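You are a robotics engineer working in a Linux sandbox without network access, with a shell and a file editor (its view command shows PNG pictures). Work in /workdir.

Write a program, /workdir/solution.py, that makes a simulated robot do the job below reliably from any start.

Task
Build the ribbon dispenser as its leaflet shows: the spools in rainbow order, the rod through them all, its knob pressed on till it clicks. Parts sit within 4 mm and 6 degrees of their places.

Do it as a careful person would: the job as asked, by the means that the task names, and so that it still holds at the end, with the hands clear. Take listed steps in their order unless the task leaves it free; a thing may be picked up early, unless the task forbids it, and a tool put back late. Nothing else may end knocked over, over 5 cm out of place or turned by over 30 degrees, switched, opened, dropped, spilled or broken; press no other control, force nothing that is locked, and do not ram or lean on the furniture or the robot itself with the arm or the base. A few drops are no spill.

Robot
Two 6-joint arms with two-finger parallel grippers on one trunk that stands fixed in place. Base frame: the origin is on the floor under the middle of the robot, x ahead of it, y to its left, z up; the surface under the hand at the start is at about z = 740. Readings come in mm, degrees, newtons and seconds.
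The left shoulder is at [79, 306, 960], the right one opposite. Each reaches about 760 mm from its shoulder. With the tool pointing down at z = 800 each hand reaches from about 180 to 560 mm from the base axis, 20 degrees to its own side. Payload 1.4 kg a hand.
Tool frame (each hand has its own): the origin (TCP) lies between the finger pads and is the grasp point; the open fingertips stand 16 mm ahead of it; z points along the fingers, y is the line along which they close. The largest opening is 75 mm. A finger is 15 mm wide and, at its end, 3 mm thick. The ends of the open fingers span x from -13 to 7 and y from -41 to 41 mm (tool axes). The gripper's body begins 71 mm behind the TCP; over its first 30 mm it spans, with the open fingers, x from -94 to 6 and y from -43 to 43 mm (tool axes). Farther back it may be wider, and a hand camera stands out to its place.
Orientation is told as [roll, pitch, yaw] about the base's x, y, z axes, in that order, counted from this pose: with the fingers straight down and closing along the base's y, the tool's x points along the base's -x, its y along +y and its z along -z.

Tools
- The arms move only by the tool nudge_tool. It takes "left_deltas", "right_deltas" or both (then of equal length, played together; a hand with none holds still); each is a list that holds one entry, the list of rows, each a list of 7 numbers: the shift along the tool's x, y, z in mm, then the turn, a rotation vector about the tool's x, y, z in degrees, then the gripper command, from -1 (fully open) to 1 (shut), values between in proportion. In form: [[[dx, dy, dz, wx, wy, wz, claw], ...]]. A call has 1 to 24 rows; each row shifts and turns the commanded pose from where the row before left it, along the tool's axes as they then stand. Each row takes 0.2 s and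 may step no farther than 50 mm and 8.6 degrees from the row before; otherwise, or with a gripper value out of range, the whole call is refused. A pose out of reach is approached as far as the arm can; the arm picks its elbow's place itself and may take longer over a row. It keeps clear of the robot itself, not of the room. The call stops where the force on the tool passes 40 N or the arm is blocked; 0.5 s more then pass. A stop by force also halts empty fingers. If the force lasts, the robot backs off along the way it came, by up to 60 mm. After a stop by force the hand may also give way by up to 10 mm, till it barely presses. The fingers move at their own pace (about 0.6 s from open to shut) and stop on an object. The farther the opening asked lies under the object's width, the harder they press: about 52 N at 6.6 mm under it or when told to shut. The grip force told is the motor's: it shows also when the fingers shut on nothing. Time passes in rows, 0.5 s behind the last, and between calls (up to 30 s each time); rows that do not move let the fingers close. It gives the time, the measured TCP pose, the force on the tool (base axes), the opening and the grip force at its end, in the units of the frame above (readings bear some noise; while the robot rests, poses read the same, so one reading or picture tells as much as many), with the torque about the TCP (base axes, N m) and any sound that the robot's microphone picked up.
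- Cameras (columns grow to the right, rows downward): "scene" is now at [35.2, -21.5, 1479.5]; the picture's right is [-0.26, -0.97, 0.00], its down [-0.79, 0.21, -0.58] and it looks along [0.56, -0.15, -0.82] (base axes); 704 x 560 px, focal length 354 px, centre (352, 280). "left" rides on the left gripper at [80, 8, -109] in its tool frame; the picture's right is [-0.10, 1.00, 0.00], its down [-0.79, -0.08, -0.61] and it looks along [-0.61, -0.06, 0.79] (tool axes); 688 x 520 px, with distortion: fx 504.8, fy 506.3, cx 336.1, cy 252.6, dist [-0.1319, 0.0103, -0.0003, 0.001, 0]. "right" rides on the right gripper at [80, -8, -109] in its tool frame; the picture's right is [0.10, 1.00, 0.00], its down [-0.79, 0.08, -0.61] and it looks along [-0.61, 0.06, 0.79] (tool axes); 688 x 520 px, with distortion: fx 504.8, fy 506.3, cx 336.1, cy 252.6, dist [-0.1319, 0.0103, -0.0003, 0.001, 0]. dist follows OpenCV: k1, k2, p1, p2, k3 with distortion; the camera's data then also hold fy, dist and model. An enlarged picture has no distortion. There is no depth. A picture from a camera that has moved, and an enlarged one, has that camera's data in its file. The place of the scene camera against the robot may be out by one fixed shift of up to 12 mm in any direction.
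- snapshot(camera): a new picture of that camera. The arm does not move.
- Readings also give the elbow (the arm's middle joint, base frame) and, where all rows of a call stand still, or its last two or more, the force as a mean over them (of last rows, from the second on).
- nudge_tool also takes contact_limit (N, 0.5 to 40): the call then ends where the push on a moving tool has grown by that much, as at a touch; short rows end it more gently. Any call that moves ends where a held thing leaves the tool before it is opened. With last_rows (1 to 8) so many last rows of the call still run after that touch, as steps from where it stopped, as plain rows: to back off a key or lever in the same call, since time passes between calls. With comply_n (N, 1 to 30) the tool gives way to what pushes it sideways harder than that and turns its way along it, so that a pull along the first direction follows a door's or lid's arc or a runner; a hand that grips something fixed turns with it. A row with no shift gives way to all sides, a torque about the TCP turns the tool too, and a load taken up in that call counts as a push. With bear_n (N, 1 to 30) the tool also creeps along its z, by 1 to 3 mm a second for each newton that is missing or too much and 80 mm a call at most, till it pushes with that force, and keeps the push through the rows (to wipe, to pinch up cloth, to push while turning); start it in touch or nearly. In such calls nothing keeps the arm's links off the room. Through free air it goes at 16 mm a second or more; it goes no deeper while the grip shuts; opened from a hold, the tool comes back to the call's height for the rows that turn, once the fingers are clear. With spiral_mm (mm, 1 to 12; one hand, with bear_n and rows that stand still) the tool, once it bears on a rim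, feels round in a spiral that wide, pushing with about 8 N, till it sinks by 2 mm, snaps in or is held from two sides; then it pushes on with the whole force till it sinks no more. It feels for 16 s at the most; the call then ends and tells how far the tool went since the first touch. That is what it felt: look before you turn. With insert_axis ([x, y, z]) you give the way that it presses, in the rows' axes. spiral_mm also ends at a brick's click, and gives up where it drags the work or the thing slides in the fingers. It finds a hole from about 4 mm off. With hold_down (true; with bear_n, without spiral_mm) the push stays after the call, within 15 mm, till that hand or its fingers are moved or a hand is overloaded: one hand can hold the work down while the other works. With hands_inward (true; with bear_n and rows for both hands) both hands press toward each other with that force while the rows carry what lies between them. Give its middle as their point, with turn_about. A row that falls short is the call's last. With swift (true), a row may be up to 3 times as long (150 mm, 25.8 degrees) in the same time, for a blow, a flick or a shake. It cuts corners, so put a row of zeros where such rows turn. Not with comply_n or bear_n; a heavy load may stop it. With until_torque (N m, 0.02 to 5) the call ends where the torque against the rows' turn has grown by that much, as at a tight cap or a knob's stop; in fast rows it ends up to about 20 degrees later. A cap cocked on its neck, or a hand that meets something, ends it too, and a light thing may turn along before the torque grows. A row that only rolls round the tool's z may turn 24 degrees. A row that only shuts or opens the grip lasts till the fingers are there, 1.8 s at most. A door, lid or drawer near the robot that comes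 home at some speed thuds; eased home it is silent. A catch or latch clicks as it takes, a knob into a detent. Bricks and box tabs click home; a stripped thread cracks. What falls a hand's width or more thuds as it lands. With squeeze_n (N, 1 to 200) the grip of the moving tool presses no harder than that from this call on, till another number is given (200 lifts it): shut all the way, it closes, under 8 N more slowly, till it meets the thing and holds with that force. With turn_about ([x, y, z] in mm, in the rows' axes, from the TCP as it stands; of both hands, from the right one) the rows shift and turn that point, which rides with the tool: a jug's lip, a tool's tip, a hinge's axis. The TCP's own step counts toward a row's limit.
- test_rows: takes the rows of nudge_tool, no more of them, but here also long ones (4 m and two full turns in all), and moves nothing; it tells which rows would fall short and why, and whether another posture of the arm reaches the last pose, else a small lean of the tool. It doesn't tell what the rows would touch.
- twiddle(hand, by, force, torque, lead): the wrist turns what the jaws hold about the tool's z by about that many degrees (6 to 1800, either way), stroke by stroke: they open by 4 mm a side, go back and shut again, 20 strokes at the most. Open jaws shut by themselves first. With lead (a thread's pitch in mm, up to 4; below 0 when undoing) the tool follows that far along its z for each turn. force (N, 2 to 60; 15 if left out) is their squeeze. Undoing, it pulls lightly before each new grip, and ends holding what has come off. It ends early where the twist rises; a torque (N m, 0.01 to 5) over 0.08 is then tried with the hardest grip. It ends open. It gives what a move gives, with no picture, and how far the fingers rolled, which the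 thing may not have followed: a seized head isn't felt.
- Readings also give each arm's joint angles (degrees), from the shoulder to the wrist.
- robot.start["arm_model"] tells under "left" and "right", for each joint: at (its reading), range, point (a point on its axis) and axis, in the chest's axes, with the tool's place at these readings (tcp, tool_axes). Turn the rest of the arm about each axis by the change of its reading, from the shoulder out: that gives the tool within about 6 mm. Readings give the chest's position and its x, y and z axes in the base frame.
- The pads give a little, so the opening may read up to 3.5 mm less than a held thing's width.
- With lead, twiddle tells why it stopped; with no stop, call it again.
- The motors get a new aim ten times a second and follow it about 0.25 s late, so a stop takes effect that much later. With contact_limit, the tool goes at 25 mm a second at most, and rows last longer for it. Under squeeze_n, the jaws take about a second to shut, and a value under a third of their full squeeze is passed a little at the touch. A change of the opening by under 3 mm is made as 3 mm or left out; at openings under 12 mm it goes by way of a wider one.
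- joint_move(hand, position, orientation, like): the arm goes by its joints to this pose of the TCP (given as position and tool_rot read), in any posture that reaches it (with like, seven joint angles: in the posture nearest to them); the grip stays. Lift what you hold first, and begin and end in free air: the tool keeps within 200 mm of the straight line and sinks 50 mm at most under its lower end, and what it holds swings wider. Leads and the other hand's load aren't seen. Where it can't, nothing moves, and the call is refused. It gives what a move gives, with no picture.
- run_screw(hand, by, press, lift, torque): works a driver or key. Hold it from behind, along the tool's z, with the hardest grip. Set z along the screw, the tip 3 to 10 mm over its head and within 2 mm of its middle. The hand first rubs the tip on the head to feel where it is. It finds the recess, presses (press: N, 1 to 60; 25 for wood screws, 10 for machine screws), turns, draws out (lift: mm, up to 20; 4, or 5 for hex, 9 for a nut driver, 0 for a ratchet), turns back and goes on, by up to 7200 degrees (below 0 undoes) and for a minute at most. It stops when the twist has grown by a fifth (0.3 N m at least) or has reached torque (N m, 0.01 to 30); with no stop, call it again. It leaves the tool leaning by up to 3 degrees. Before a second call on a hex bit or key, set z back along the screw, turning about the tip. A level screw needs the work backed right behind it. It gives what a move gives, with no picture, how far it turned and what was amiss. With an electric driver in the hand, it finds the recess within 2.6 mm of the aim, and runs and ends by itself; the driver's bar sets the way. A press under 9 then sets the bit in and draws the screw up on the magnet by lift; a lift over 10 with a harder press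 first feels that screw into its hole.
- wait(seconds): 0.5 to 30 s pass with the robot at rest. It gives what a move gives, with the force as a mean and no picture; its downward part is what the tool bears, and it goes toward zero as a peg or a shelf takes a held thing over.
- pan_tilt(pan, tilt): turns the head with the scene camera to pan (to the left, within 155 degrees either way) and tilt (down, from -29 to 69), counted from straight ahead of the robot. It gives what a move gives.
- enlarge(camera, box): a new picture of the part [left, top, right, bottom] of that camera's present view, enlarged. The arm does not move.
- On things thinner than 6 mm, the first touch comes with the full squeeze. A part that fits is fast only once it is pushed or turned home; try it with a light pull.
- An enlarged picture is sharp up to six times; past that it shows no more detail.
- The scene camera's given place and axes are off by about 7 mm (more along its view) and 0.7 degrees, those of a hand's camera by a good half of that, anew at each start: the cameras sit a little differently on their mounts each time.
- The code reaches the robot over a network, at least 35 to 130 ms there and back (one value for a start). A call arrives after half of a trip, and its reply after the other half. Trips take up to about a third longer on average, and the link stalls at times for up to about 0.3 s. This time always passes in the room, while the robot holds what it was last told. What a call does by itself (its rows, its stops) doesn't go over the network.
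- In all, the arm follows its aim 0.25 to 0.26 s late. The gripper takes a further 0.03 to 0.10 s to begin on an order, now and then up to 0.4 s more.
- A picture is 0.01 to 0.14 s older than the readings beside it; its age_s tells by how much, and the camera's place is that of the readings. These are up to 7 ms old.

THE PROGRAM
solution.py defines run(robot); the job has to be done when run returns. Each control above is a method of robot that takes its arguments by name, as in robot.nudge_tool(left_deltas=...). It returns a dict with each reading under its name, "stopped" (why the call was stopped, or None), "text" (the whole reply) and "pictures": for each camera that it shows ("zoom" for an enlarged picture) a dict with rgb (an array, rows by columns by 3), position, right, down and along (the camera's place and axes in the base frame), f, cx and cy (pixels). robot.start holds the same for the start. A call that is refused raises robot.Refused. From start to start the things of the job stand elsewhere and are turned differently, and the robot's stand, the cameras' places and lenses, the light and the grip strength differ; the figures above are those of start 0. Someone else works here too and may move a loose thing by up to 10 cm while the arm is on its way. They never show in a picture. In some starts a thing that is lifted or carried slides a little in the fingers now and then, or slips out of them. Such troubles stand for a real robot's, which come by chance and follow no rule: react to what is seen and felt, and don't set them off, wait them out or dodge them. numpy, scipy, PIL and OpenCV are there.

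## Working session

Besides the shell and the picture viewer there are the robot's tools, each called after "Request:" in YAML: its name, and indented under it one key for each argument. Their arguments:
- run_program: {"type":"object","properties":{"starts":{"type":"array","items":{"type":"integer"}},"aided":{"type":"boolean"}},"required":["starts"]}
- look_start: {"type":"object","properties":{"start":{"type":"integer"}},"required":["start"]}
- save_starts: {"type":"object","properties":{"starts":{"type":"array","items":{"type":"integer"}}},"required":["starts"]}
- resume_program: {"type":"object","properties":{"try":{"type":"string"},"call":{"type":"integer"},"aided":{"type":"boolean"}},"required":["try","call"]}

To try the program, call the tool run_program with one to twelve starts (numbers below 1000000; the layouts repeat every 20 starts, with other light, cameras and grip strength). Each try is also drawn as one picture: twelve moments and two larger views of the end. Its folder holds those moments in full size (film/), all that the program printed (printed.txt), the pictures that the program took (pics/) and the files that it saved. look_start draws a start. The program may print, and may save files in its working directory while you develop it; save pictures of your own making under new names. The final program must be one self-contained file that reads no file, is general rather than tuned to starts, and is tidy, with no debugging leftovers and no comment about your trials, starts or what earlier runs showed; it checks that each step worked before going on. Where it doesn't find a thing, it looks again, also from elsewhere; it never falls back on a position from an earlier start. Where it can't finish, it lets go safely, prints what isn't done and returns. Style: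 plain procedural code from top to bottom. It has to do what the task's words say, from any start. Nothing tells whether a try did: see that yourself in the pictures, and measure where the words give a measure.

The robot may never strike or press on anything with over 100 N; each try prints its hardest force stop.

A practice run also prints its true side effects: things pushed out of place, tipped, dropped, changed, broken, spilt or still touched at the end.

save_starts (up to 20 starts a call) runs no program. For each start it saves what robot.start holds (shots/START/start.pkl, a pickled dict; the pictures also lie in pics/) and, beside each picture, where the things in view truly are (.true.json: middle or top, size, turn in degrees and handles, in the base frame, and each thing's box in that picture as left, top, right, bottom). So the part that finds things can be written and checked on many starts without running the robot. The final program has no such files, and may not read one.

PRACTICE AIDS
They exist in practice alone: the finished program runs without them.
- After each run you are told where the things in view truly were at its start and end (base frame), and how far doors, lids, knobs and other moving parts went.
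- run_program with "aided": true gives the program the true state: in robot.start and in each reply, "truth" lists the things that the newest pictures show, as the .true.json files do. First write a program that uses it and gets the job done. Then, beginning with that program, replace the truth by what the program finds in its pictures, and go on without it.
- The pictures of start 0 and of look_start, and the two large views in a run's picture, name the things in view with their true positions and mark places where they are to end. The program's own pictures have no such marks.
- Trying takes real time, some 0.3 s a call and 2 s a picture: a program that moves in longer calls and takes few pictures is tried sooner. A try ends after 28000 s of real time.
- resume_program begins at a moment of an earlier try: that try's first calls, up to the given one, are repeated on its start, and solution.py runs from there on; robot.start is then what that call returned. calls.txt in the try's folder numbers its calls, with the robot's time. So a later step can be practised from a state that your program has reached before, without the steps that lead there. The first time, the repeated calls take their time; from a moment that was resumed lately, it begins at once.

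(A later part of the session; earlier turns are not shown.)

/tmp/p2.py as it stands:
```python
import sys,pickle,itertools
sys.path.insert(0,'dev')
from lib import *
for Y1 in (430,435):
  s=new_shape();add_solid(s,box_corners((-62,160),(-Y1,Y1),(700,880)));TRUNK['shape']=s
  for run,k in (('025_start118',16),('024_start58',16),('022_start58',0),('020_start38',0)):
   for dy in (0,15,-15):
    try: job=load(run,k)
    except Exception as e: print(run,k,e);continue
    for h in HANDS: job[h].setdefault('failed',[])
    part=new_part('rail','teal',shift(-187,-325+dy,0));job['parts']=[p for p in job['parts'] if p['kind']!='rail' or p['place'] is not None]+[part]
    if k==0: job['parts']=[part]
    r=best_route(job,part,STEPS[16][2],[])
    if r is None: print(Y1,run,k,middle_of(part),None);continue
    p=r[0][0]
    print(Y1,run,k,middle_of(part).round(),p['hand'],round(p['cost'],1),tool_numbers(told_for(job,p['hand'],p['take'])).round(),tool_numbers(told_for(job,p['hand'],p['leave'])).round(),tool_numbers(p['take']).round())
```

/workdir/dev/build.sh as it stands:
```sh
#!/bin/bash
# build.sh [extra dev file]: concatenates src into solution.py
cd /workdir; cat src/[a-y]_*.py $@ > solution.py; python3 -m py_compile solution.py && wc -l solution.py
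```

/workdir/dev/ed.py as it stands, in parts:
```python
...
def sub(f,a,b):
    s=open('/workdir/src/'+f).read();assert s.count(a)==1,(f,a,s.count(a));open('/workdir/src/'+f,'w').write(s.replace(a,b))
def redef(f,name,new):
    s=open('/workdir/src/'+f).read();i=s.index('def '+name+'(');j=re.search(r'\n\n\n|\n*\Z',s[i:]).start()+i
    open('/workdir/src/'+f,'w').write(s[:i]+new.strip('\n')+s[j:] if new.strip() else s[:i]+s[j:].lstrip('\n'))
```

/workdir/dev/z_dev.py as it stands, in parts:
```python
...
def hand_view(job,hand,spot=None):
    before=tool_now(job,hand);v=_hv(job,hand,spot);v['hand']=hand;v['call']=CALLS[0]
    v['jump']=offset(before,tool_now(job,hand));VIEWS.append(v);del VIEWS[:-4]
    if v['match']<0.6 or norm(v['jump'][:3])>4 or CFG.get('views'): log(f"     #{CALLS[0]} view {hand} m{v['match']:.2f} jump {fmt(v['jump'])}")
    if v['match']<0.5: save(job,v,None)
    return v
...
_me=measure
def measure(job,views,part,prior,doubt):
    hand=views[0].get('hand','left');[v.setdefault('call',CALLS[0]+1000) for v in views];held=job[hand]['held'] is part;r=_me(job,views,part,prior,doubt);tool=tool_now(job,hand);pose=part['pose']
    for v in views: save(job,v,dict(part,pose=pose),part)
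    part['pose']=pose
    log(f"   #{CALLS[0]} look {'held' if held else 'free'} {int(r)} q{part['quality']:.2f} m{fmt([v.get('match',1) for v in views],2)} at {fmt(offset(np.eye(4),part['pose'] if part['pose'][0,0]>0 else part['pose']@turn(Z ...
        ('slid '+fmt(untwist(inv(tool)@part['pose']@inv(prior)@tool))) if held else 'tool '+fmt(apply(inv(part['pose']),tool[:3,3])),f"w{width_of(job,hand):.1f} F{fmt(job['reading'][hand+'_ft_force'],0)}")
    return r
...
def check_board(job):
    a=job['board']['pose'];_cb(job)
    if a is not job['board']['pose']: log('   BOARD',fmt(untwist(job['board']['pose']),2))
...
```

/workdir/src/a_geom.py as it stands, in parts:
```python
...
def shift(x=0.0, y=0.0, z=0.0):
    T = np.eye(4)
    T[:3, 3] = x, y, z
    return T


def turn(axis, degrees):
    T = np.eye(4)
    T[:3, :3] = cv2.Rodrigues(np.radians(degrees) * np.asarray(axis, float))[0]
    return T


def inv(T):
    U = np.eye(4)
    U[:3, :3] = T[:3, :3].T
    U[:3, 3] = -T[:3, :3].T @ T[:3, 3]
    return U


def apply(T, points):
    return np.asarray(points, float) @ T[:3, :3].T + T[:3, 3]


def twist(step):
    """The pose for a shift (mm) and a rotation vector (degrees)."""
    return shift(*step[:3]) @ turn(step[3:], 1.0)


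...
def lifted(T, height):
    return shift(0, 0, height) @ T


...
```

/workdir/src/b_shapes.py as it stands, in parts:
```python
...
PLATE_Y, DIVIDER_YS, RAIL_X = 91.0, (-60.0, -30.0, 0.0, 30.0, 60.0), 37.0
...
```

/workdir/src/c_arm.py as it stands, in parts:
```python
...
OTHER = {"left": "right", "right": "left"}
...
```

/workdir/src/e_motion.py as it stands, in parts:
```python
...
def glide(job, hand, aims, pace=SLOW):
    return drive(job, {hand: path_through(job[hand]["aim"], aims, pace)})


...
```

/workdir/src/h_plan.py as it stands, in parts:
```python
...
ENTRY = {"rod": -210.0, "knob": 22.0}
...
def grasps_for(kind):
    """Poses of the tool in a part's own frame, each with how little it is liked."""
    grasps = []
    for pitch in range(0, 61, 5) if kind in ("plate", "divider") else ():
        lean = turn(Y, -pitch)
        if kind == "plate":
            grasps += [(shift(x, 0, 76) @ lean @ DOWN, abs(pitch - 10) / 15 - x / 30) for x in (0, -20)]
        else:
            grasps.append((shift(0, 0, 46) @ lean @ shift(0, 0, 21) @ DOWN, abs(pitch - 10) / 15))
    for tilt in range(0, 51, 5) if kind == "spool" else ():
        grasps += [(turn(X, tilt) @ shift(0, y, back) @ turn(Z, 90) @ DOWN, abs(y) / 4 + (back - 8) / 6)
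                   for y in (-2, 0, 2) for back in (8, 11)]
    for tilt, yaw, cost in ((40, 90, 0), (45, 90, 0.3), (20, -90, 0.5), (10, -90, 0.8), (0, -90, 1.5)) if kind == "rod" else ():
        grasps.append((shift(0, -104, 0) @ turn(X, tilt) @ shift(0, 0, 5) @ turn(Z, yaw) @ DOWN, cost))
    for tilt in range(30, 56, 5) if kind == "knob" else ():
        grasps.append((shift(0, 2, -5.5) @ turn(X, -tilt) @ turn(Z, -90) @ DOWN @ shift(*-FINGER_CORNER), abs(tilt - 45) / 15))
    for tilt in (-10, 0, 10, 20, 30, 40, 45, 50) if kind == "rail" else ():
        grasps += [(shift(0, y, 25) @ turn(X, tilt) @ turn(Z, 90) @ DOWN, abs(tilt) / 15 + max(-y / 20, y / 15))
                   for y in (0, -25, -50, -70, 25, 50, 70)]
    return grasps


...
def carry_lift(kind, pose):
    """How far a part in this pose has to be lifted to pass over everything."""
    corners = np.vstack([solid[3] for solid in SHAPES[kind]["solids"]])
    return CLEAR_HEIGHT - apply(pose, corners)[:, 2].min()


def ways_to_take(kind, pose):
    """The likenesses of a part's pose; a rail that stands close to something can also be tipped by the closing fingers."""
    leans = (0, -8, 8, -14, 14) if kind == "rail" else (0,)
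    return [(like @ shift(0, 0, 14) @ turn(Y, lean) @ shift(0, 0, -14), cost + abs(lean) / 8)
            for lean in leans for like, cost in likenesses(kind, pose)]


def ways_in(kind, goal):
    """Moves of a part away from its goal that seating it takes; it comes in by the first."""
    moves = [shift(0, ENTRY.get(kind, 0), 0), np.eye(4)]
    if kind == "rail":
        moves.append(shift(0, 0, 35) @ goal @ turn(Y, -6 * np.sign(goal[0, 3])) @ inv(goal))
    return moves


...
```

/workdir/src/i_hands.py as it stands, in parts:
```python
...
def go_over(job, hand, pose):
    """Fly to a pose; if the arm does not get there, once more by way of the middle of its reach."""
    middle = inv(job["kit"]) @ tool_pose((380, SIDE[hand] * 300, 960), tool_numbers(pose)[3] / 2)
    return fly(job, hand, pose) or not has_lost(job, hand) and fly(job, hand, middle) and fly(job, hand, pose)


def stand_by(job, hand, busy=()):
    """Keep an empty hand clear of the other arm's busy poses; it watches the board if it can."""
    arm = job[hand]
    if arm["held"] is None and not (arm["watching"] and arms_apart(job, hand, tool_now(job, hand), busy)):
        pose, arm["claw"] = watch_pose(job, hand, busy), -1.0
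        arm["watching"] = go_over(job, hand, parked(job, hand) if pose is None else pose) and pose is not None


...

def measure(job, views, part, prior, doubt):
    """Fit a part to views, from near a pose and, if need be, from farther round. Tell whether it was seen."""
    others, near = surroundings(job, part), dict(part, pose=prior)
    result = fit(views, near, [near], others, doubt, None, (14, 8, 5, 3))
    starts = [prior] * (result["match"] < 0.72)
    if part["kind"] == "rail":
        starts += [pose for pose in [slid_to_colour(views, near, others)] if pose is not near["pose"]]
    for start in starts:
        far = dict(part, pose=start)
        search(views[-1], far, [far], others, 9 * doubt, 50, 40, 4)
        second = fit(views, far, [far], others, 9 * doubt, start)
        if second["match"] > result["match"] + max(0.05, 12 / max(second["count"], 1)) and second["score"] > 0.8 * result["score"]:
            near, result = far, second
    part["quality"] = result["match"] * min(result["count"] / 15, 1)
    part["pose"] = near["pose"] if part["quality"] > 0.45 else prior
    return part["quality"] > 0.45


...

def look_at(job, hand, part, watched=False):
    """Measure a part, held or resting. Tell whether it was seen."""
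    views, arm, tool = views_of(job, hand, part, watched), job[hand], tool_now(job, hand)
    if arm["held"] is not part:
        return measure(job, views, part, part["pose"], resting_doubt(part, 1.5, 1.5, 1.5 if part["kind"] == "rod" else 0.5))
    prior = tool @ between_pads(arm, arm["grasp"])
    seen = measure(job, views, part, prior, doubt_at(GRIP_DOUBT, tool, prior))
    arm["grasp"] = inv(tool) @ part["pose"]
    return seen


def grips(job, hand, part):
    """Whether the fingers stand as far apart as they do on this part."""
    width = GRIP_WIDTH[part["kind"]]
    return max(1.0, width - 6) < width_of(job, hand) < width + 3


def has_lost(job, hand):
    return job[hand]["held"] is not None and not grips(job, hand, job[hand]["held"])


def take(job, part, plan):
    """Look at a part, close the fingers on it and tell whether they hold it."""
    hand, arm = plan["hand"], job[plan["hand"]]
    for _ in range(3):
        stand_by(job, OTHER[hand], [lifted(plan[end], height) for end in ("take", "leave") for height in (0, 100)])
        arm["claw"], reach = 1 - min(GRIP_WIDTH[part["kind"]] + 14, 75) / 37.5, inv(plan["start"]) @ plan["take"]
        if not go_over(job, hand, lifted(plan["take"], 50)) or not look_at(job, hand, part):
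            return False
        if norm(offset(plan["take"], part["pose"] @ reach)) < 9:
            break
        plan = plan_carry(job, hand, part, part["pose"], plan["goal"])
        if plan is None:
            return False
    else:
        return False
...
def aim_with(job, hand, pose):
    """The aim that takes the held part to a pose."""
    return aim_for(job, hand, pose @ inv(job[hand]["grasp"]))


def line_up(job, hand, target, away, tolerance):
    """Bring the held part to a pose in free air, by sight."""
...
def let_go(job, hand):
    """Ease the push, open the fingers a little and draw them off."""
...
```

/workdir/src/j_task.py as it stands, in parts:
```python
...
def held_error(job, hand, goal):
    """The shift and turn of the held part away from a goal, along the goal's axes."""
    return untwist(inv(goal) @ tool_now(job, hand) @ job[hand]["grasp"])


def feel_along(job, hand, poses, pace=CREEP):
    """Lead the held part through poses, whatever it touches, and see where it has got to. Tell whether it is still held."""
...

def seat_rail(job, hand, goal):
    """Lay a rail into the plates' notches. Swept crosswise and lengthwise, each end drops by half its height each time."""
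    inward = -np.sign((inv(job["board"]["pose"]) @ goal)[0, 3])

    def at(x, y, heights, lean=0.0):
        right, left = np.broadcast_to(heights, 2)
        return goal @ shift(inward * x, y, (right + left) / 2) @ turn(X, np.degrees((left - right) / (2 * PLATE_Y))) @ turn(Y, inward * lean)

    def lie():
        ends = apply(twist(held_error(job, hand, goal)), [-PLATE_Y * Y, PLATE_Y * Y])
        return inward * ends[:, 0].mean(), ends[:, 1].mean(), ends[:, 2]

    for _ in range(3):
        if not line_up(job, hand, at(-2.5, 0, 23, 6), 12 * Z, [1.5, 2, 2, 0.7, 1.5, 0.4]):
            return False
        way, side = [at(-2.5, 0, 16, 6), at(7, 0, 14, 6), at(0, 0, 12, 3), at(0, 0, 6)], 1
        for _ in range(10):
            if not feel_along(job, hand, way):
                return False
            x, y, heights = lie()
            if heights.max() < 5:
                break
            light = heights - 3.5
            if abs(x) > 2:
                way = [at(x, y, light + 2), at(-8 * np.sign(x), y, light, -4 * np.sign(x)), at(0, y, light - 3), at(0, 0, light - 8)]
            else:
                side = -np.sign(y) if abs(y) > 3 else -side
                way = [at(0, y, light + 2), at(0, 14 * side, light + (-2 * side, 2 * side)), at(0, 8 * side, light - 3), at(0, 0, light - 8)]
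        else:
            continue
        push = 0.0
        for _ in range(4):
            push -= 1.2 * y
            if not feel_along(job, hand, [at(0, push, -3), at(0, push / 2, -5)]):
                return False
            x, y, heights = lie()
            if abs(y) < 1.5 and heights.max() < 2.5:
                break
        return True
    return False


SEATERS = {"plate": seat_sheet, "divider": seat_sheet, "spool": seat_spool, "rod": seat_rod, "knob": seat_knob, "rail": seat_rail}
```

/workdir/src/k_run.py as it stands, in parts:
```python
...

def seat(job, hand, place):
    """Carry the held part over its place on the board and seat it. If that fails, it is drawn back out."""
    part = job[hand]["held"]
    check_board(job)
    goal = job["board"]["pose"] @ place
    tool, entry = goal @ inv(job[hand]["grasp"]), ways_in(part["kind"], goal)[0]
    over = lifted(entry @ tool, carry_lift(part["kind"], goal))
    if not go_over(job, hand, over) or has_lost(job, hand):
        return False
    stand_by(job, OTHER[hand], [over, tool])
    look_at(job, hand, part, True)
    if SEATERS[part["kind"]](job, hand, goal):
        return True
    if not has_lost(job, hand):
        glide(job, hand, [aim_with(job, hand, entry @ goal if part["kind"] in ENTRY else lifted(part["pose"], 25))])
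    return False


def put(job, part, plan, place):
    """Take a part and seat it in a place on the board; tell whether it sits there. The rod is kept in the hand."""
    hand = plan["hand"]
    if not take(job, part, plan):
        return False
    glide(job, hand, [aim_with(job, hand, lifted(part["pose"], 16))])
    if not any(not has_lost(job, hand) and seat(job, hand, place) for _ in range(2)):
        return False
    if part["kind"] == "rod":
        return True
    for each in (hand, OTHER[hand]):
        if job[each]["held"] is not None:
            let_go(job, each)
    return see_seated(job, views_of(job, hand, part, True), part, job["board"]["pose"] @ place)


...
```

```bash
cd /workdir; cat dev/ed.py; cat > /tmp/e1.py <<'EOF'
import sys;sys.path.insert(0,'dev')
from ed import *
sub('h_plan.py','for y in (0, -25, -50, -70, 25, 50, 70)]','for y in (0, -25, 25, -45, 45)]')
sub('h_plan.py','abs(tilt) / 15 + max(-y / 20, y / 15))','abs(tilt) / 15 + (y / 20) ** 2)')
sub('h_plan.py','leans = (0, -8, 8, -14, 14) if','leans = (0, -8, 8, -14, 14, -20, 20, -26, 26) if')
EOF
python3 /tmp/e1.py; sed -i 's/for Y1 in (430,435)/for Y1 in (400,425,435)/; s/for dy in (0,15,-15)/for dy in (0,)/' /tmp/p2.py; python3 /tmp/p2.py
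```

```text
import re
def sub(f,a,b):
    s=open('/workdir/src/'+f).read();assert s.count(a)==1,(f,a,s.count(a));open('/workdir/src/'+f,'w').write(s.replace(a,b))
def redef(f,name,new):
    s=open('/workdir/src/'+f).read();i=s.index('def '+name+'(');j=re.search(r'\n\n\n|\n*\Z',s[i:]).start()+i
    open('/workdir/src/'+f,'w').write(s[:i]+new.strip('\n')+s[j:] if new.strip() else s[:i]+s[j:].lstrip('\n'))
400 025_start118 16 [-187. -325.   10.] right 3.9 [ 186. -418.  772.  -89.   -9.    1.] [334. -48. 844.  91.   2.  -0.] [-185. -350.   25.  -90.   -8.   -0.]
400 024_start58 16 [-187. -325.   10.] right 4.4 [ 185. -416.  771.  -89.   -9.    1.] [336. -47. 844.  91.   2.  -0.] [-185. -350.   25.  -90.   -8.   -0.]
400 022_start58 0 [-187. -325.   10.] right 4.8 [ 186. -415.  771.  -89.   -9.    2.] [334. -48. 844.  91.   2.   1.] [-185. -350.   25.  -90.   -8.   -0.]
400 020_start38 0 [-187. -325.   10.] right 4.5 [ 188. -392.  770.   90.   22.   -1.] [334. -72. 844.  90.   2.   1.] [-183. -325.   24.   90.   20.    0.]
425 025_start118 16 [-187. -325.   10.] right 4.7 [ 189. -394.  772.  -89.  -28.    2.] [334. -73. 844.  91.   2.  -0.] [-182. -325.   24.  -90.  -26.   -0.]
425 024_start58 16 [-187. -325.   10.] right 4.4 [ 189. -393.  769.   91.   28.   -1.] [336. -72. 844.  91.   2.  -0.] [-182. -325.   24.   90.   26.    0.]
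425 022_start58 0 [-187. -325.   10.] right 4.8 [ 188. -391.  771.  -89.  -27.    2.] [334. -72. 844.  91.   2.   1.] [-182. -325.   24.  -90.  -26.   -0.]
425 020_start38 0 [-187. -325.   10.] right 4.5 [ 188. -392.  770.   90.   22.   -1.] [334. -72. 844.  90.   2.   1.] [-183. -325.   24.   90.   20.    0.]
435 025_start118 16 [-187. -325.   10.] right 4.7 [ 189. -394.  772.  -89.  -28.    2.] [334. -73. 844.  91.   2.  -0.] [-182. -325.   24.  -90.  -26.   -0.]
435 024_start58 16 [-187. -325.   10.] right 4.4 [ 189. -393.  769.   91.   28.   -1.] [336. -72. 844.  91.   2.  -0.] [-182. -325.   24.   90.   26.    0.]
435 022_start58 0 [-187. -325.   10.] right 4.8 [ 188. -391.  771.  -89.  -27.    2.] [334. -72. 844.  91.   2.   1.] [-182. -325.   24.  -90.  -26.   -0.]
435 020_start38 0 [-187. -325.   10.] right 4.5 [ 188. -392.  770.   90.   22.   -1.] [334. -72. 844.  90.   2.   1.] [-183. -325.   24.   90.   20.    0.]
```

```bash
cd /workdir; cat > /tmp/e1.py <<'EOF'
import sys;sys.path.insert(0,'dev')
from ed import *
redef('j_task.py','seat_rail','''
def seat_rail(job, hand, goal):
    """Lay a rail into the plates' notches. Swept crosswise and lengthwise, each end drops by half its height each time."""
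    inward = -np.sign((inv(job["board"]["pose"]) @ goal)[0, 3])

    def at(xs, y, heights, lean=0.0):
        right, left = np.c_[np.full(2, inward * xs), np.full(2, y), np.full(2, heights)]
        return goal @ shift(*(right + left) / 2) @ turn(np.cross(Y, left - right), np.degrees(0.5 / PLATE_Y)) @ turn(Y, inward * lean)

    def lie():
        ends = apply(twist(held_error(job, hand, goal)), [-PLATE_Y * Y, PLATE_Y * Y])
        return inward * ends[:, 0], ends[:, 1].mean(), ends[:, 2]

    for _ in range(3):
        if not line_up(job, hand, at(-2.5, 0, 23, 6), 12 * Z, [1.5, 2, 2, 0.7, 1.5, 0.4]):
            return False
        way, side, crosswise = [at(-2.5, 0, 16, 6), at(7, 0, 14, 6), at(0, 0, 12, 3), at(0, 0, 6)], 1, True
        for _ in range(10):
            if not feel_along(job, hand, way):
                return False
            xs, y, heights = lie()
            if heights.max() < 5:
                break
            x, light = xs[heights >= 5].mean(), np.maximum(heights - 3.5, -1)
            crosswise = abs(x) > 2 or not crosswise
            if crosswise:
                sweep = -np.sign(x) * np.where(heights >= 5, 8 + min(abs(x), 6), 2)
                way = [at(xs, y, light + 2), at(sweep, y, light, -4 * np.sign(x)), at(-0.3 * sweep, y, light), at(0, y, light - 3)]
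            else:
                side = -np.sign(y) if abs(y) > 3 else -side
                way = [at(0, y, light + 2), at(0, 14 * side, light + (-2 * side, 2 * side)), at(0, 8 * side, light - 3)]
            way.append(at(0, 0, np.maximum(light - 8, -3)))
        else:
            continue
        push = 0.0
        for _ in range(4):
            push -= 1.2 * y
            if not feel_along(job, hand, [at(0, push, -3), at(0, push / 2, -5)]):
                return False
            _, y, heights = lie()
            if abs(y) < 1.5 and heights.max() < 2.5:
                break
        return True
    return False
''')
sub('i_hands.py','''def measure(job, views, part, prior, doubt):
    """Fit a part to views, from near a pose and, if need be, from farther round. Tell whether it was seen."""''','''def measure(job, views, part, prior, doubt, rough=False):
    """Fit a part to views, from near a pose and, if need be, from farther round. Tell whether it was seen.
    A rail that is known only roughly may lie far off along its length."""''')
sub('i_hands.py','''    if part["kind"] == "rail":
        starts +=''','''    if rough and part["kind"] == "rail":
        starts +=''')
sub('i_hands.py','def look_at(job, hand, part, watched=False):','def look_at(job, hand, part, watched=False, rough=False):')
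sub('i_hands.py','1.5 if part["kind"] == "rod" else 0.5))','1.5 if part["kind"] == "rod" else 0.5), rough)')
sub('i_hands.py','lifted(plan["take"], 50)) or not look_at(job, hand, part):','lifted(plan["take"], 50)) or not look_at(job, hand, part, rough=True):')
redef('k_run.py','seat','''
def seat(job, hand, place):
    """Carry the held part over its place on the board and seat it. If that fails, it is drawn back out;
    but it is left there if the other parts come along with it."""
    part = job[hand]["held"]
    check_board(job)
    goal = job["board"]["pose"] @ place
    tool, entry = goal @ inv(job[hand]["grasp"]), ways_in(part["kind"], goal)[0]
    over = lifted(entry @ tool, carry_lift(part["kind"], goal))
    if not go_over(job, hand, over) or has_lost(job, hand):
        return False
    stand_by(job, OTHER[hand], [over, tool])
    look_at(job, hand, part, True)
    if SEATERS[part["kind"]](job, hand, goal):
        return True
    if not has_lost(job, hand):
        stuck = job[hand]["aim"]
        glide(job, hand, [aim_with(job, hand, entry @ goal if part["kind"] in ENTRY else lifted(part["pose"], 25))])
        if part["kind"] == "rail" and not hand_view(job, hand)["match"]:
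            glide(job, hand, [stuck])
            let_go(job, hand)
    return False
''')
sub('k_run.py','if not any(not has_lost(job, hand) and seat(job, hand, place) for _ in range(2)):','if not any(job[hand]["held"] is part and grips(job, hand, part) and seat(job, hand, place) for _ in range(2)):')
EOF
python3 /tmp/e1.py; sed -i 's/def measure(job,views,part,prior,doubt):/def measure(job,views,part,prior,doubt,rough=False):/; s/r=_me(job,views,part,prior,doubt)/r=_me(job,views,part,prior,doubt,rough)/' dev/z_dev.py; echo '{"calls":1100,"resume":"/workdir/runs/025_start118/ck16.pkl"}' > dev/cfg.json; dev/build.sh dev/z_dev.py; python3 - <<'EOF'
import numpy as np
print(np.c_[np.full(2, -1*np.array([1.,2])), np.full(2, 0), np.full(2, 3)], np.c_[np.full(2, -1*0), np.full(2, 0.5), np.full(2, np.array([2.5,3]))])
EOF
```

```text
2016 solution.py
[[-1.  0.  3.]
 [-2.  0.  3.]] [[0.  0.5 2.5]
 [0.  0.5 3. ]]
```

Request:
resume_program:
  try: "025_start118"
  call: 833

```text
start 118: the program ran to its end; ended at 1032 s after 123 calls; force stops 0; side effects: none; picture: runs/030_start118/film.png
truly, at the start (base frame, mm): wooden end plate middle [395.0, 290.0, 788.0], turned -90.0 degrees; wooden end plate middle [395.0, 245.0, 788.0], turned -90.0 degrees; white divider middle [440.0, 190.0, 783.0], turned -90.0 degrees; white divider middle [440.0, 145.0, 783.0], turned -90.0 degrees; white divider middle [440.0, 100.0, 783.0], turned -90.0 degrees; white divider middle [345.0, 190.0, 783.0], turned -90.0 degrees; white divider middle [345.0, 145.0, 783.0], turned -90.0 degrees; red satin spool middle [340.0, -340.0, 774.0], turned 180.0 degrees; orange satin spool middle [440.0, -270.0, 774.0], turned 180.0 degrees; yellow satin spool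 middle [340.0, -410.0, 774.0], turned 180.0 degrees; green satin spool middle [440.0, -410.0, 774.0], turned 180.0 degrees; blue satin spool middle [340.0, -270.0, 774.0], turned 180.0 degrees; purple satin spool middle [440.0, -340.0, 774.0], turned 180.0 degrees; wooden spool rod middle [235.0, -79.0, 762.0], turned -16.0 degrees; teal notched rail middle [183.0, -395.0, 756.0], turned 88.0 degrees; teal notched rail middle [210.0, -335.0, 756.0], turned -90.0 degrees
truly, at the end (base frame, mm): wooden end plate middle [370.0, 21.0, 796.0], turned -90.0 degrees; wooden end plate middle [370.0, -161.0, 796.0], turned -90.0 degrees; white divider middle [371.0, -10.0, 791.0], turned -90.0 degrees; white divider middle [370.0, -40.0, 791.0], turned -90.0 degrees; white divider middle [371.0, -70.0, 791.0], turned -90.0 degrees; white divider middle [371.0, -100.0, 791.0], turned -90.0 degrees; white divider middle [371.0, -130.0, 791.0], turned -90.0 degrees; red satin spool middle [371.0, 5.0, 794.0], turned 0.0 degrees; orange satin spool middle [370.0, -27.0, 794.0], turned -1.0 degrees; yellow satin spool middle [371.0, -55.0, 794.0], turned 0.0 degrees; green satin spool middle [371.0, -85.0, 794.0], turned 0.0 degrees; blue satin spool middle [370.0, -117.0, 794.0], turned -179.0 degrees; purple satin spool middle [370.0, -146.0, 794.0], turned -180.0 degrees; wooden spool rod middle [370.0, -75.0, 793.0], turned 0.0 degrees; teal notched rail middle [333.0, -70.0, 828.0], turned 90.0 degrees; teal notched rail middle [406.0, -70.0, 828.0], turned 90.0 degrees
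lookround 836 ('rail', 'teal')
The ribbon dispenser is built.
```

```bash
cd /workdir; grep -v "view \(left\|right\)" runs/030_start118/log.txt | sed -n 4,40p | cut -c1-180; echo '{"calls":2600}' > dev/cfg.json
```

```text
   #862 look free 0 q0.39 m[1.00 0.77 0.77] at [-37.0 0.0 72.0 0.0 0.0 0.0] tool [-108.1 594.0 183.5] w74.6 F[-1 -2 -0]
missing [('rail', 'teal')]
missing []
  #869 take right teal rail cost 2.6 [-189 -400 25 -92 -8 0] -> [-37 25 97 90 0 0]
   NOTE afresh right 0.48 -> 0.71
   #874 look free 1 q0.72 m[0.00] at [-187.7 -325.6 0.7 0.6 1.2 -2.9] tool [-1.5 74.6 77.1] w20.5 F[-0 0 0]
   #879 look free 1 q0.96 m[0.75] at [-187.2 -326.1 1.0 0.5 0.5 -2.2] tool [-3.5 -1.6 74.4] w20.5 F[0 -1 -0]
   #882 look free 1 q0.94 m[0.85] at [-187.0 -327.3 1.6 0.6 0.5 -2.3] tool [-3.3 -1.3 49.1] w20.5 F[0 0 0]
   #885 look free 1 q0.94 m[0.89] at [-186.8 -327.7 1.9 0.5 0.7 -2.3] tool [-2.4 -0.6 24.0] w20.5 F[-1 1 1]
   #893 look held 1 q0.87 m[0.81 0.77] at [-40.9 -0.1 108.2 -0.3 0.3 -0.4] slid [-0.4 0.1 0.5 -0.0 0.9 -0.1] w4.9 F[0 -1 1]
   #897 look held 1 q0.88 m[0.81 0.77] at [-42.1 2.6 98.4 0.2 5.5 0.1] slid [-0.1 0.1 0.2 -0.0 -0.1 -0.0] w4.9 F[-1 -0 -0]
   #901 look held 1 q0.89 m[0.82 0.78] at [-40.4 1.3 94.5 0.3 6.0 0.0] slid [-0.6 0.1 -0.3 -0.0 -0.0 -0.0] w4.9 F[0 0 1]
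   #907 look held 1 q0.88 m[0.78 0.71] at [-38.8 -2.3 92.0 -0.3 0.9 -0.2] slid [-1.1 -0.0 -1.1 -0.1 0.1 -0.1] w4.9 F[1 0 7]
   #913 look held 1 q0.88 m[0.78 0.74] at [-36.6 -0.2 78.9 -0.1 0.4 0.0] slid [-0.7 -0.0 -0.4 -0.1 0.0 -0.1] w4.9 F[-1 -1 1]
   #919 look held 1 q0.87 m[0.67 0.64] at [-37.5 -1.1 73.0 -0.4 0.0 0.2] slid [0.1 -0.0 -0.2 -0.1 0.1 -0.1] w4.9 F[0 0 4]
   #923 look held 1 q0.88 m[0.67 0.63] at [-37.6 -1.0 73.1 -0.4 -0.0 0.2] slid [-0.1 -0.0 -0.1 -0.1 0.0 -0.1] w4.9 F[3 3 4]
   #932 look free 1 q0.91 m[0.73 0.71] at [-37.2 -0.2 72.7 -0.5 -0.2 0.2] tool [-1.8 -5.5 63.5] w14.9 F[-2 -2 -1]
== step 17 at call 932 clock 992.3 real 988
   #956 look free 1 q0.89 m[1.00 0.74 0.74] at [-0.5 -90.7 8.3 0.0 -0.1 0.3] tool [-141.1 685.1 245.4] w74.6 F[-0 0 -1]
   #956 look free 1 q0.85 m[1.00 0.74 0.74] at [-0.3 91.1 8.0 0.0 -0.1 0.3] tool [-142.4 503.1 246.2] w74.6 F[-0 0 -1]
   #956 look free 1 q0.86 m[1.00 0.74 0.74] at [0.0 -59.9 8.2 -0.0 0.4 -0.1] tool [-148.0 653.1 245.1] w74.6 F[-0 0 -1]
   #956 look free 1 q0.84 m[1.00 0.74 0.74] at [-0.0 -30.1 8.2 -0.1 0.5 0.1] tool [-146.9 623.3 245.8] w74.6 F[-0 0 -1]
   #956 look free 1 q0.83 m[1.00 0.74 0.74] at [-0.4 -0.1 8.2 -0.1 1.0 -0.2] tool [-151.5 592.5 244.8] w74.6 F[-0 0 -1]
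   #956 look free 1 q0.81 m[1.00 0.74 0.74] at [-1.2 29.6 8.0 -0.3 1.0 -0.4] tool [-152.5 561.7 246.1] w74.6 F[-0 0 -1]
   #956 look free 1 q0.92 m[1.00 0.74 0.74] at [0.4 60.3 8.0 -0.0 0.0 -0.2] tool [-147.6 532.5 246.4] w74.6 F[-0 0 -1]
   #956 look free 1 q0.76 m[1.00 0.74 0.74] at [0.5 74.8 47.6 -0.1 -0.0 0.0] tool [-145.8 518.3 207.4] w74.6 F[-0 0 -1]
   #956 look free 1 q0.76 m[1.00 0.74 0.74] at [-0.7 43.4 47.7 -0.0 -0.0 -0.1] tool [-145.4 549.7 206.9] w74.6 F[-0 0 -1]
   #956 look free 1 q0.71 m[1.00 0.74 0.74] at [0.6 15.4 48.0 0.5 -0.0 -0.4] tool [-150.4 578.5 201.6] w74.6 F[-0 0 -1]
   #956 look free 1 q0.74 m[1.00 0.74 0.74] at [0.8 -14.9 47.8 0.3 -0.0 -0.2] tool [-148.2 609.0 202.7] w74.6 F[-0 0 -1]
   #956 look free 1 q0.75 m[1.00 0.74 0.74] at [-0.4 -46.5 48.1 0.1 -0.0 0.1] tool [-144.3 640.5 204.6] w74.6 F[-0 0 -1]
   #956 look free 1 q0.76 m[1.00 0.74 0.74] at [-0.5 -75.2 48.3 0.2 -0.0 0.0] tool [-144.8 669.5 203.0] w74.6 F[-0 0 -1]
   #956 look free 1 q0.80 m[1.00 0.74 0.74] at [-0.6 -4.4 47.6 -0.0 -0.0 -0.0] tool [-145.1 597.7 206.7] w74.6 F[-0 0 -1]
   #956 look free 1 q0.89 m[1.00 0.74 0.74] at [-0.4 106.1 46.8 -0.1 0.0 0.2] tool [-143.1 487.7 207.8] w74.6 F[-0 0 -1]
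   #956 look free 1 q0.93 m[1.00 0.74 0.74] at [36.4 0.5 72.1 -0.1 -0.3 -0.0] tool [-181.2 592.6 183.7] w74.6 F[-0 0 -1]
   #956 look free 1 q0.91 m[1.00 0.74 0.74] at [-37.4 -0.1 72.0 -0.0 0.4 0.2] tool [-107.7 593.7 181.6] w74.6 F[-0 0 -1]
```

```bash
cd /workdir; cat dev/cfg.json; dev/build.sh dev/z_dev.py
```

```text
{"calls":2600}
2016 solution.py
```

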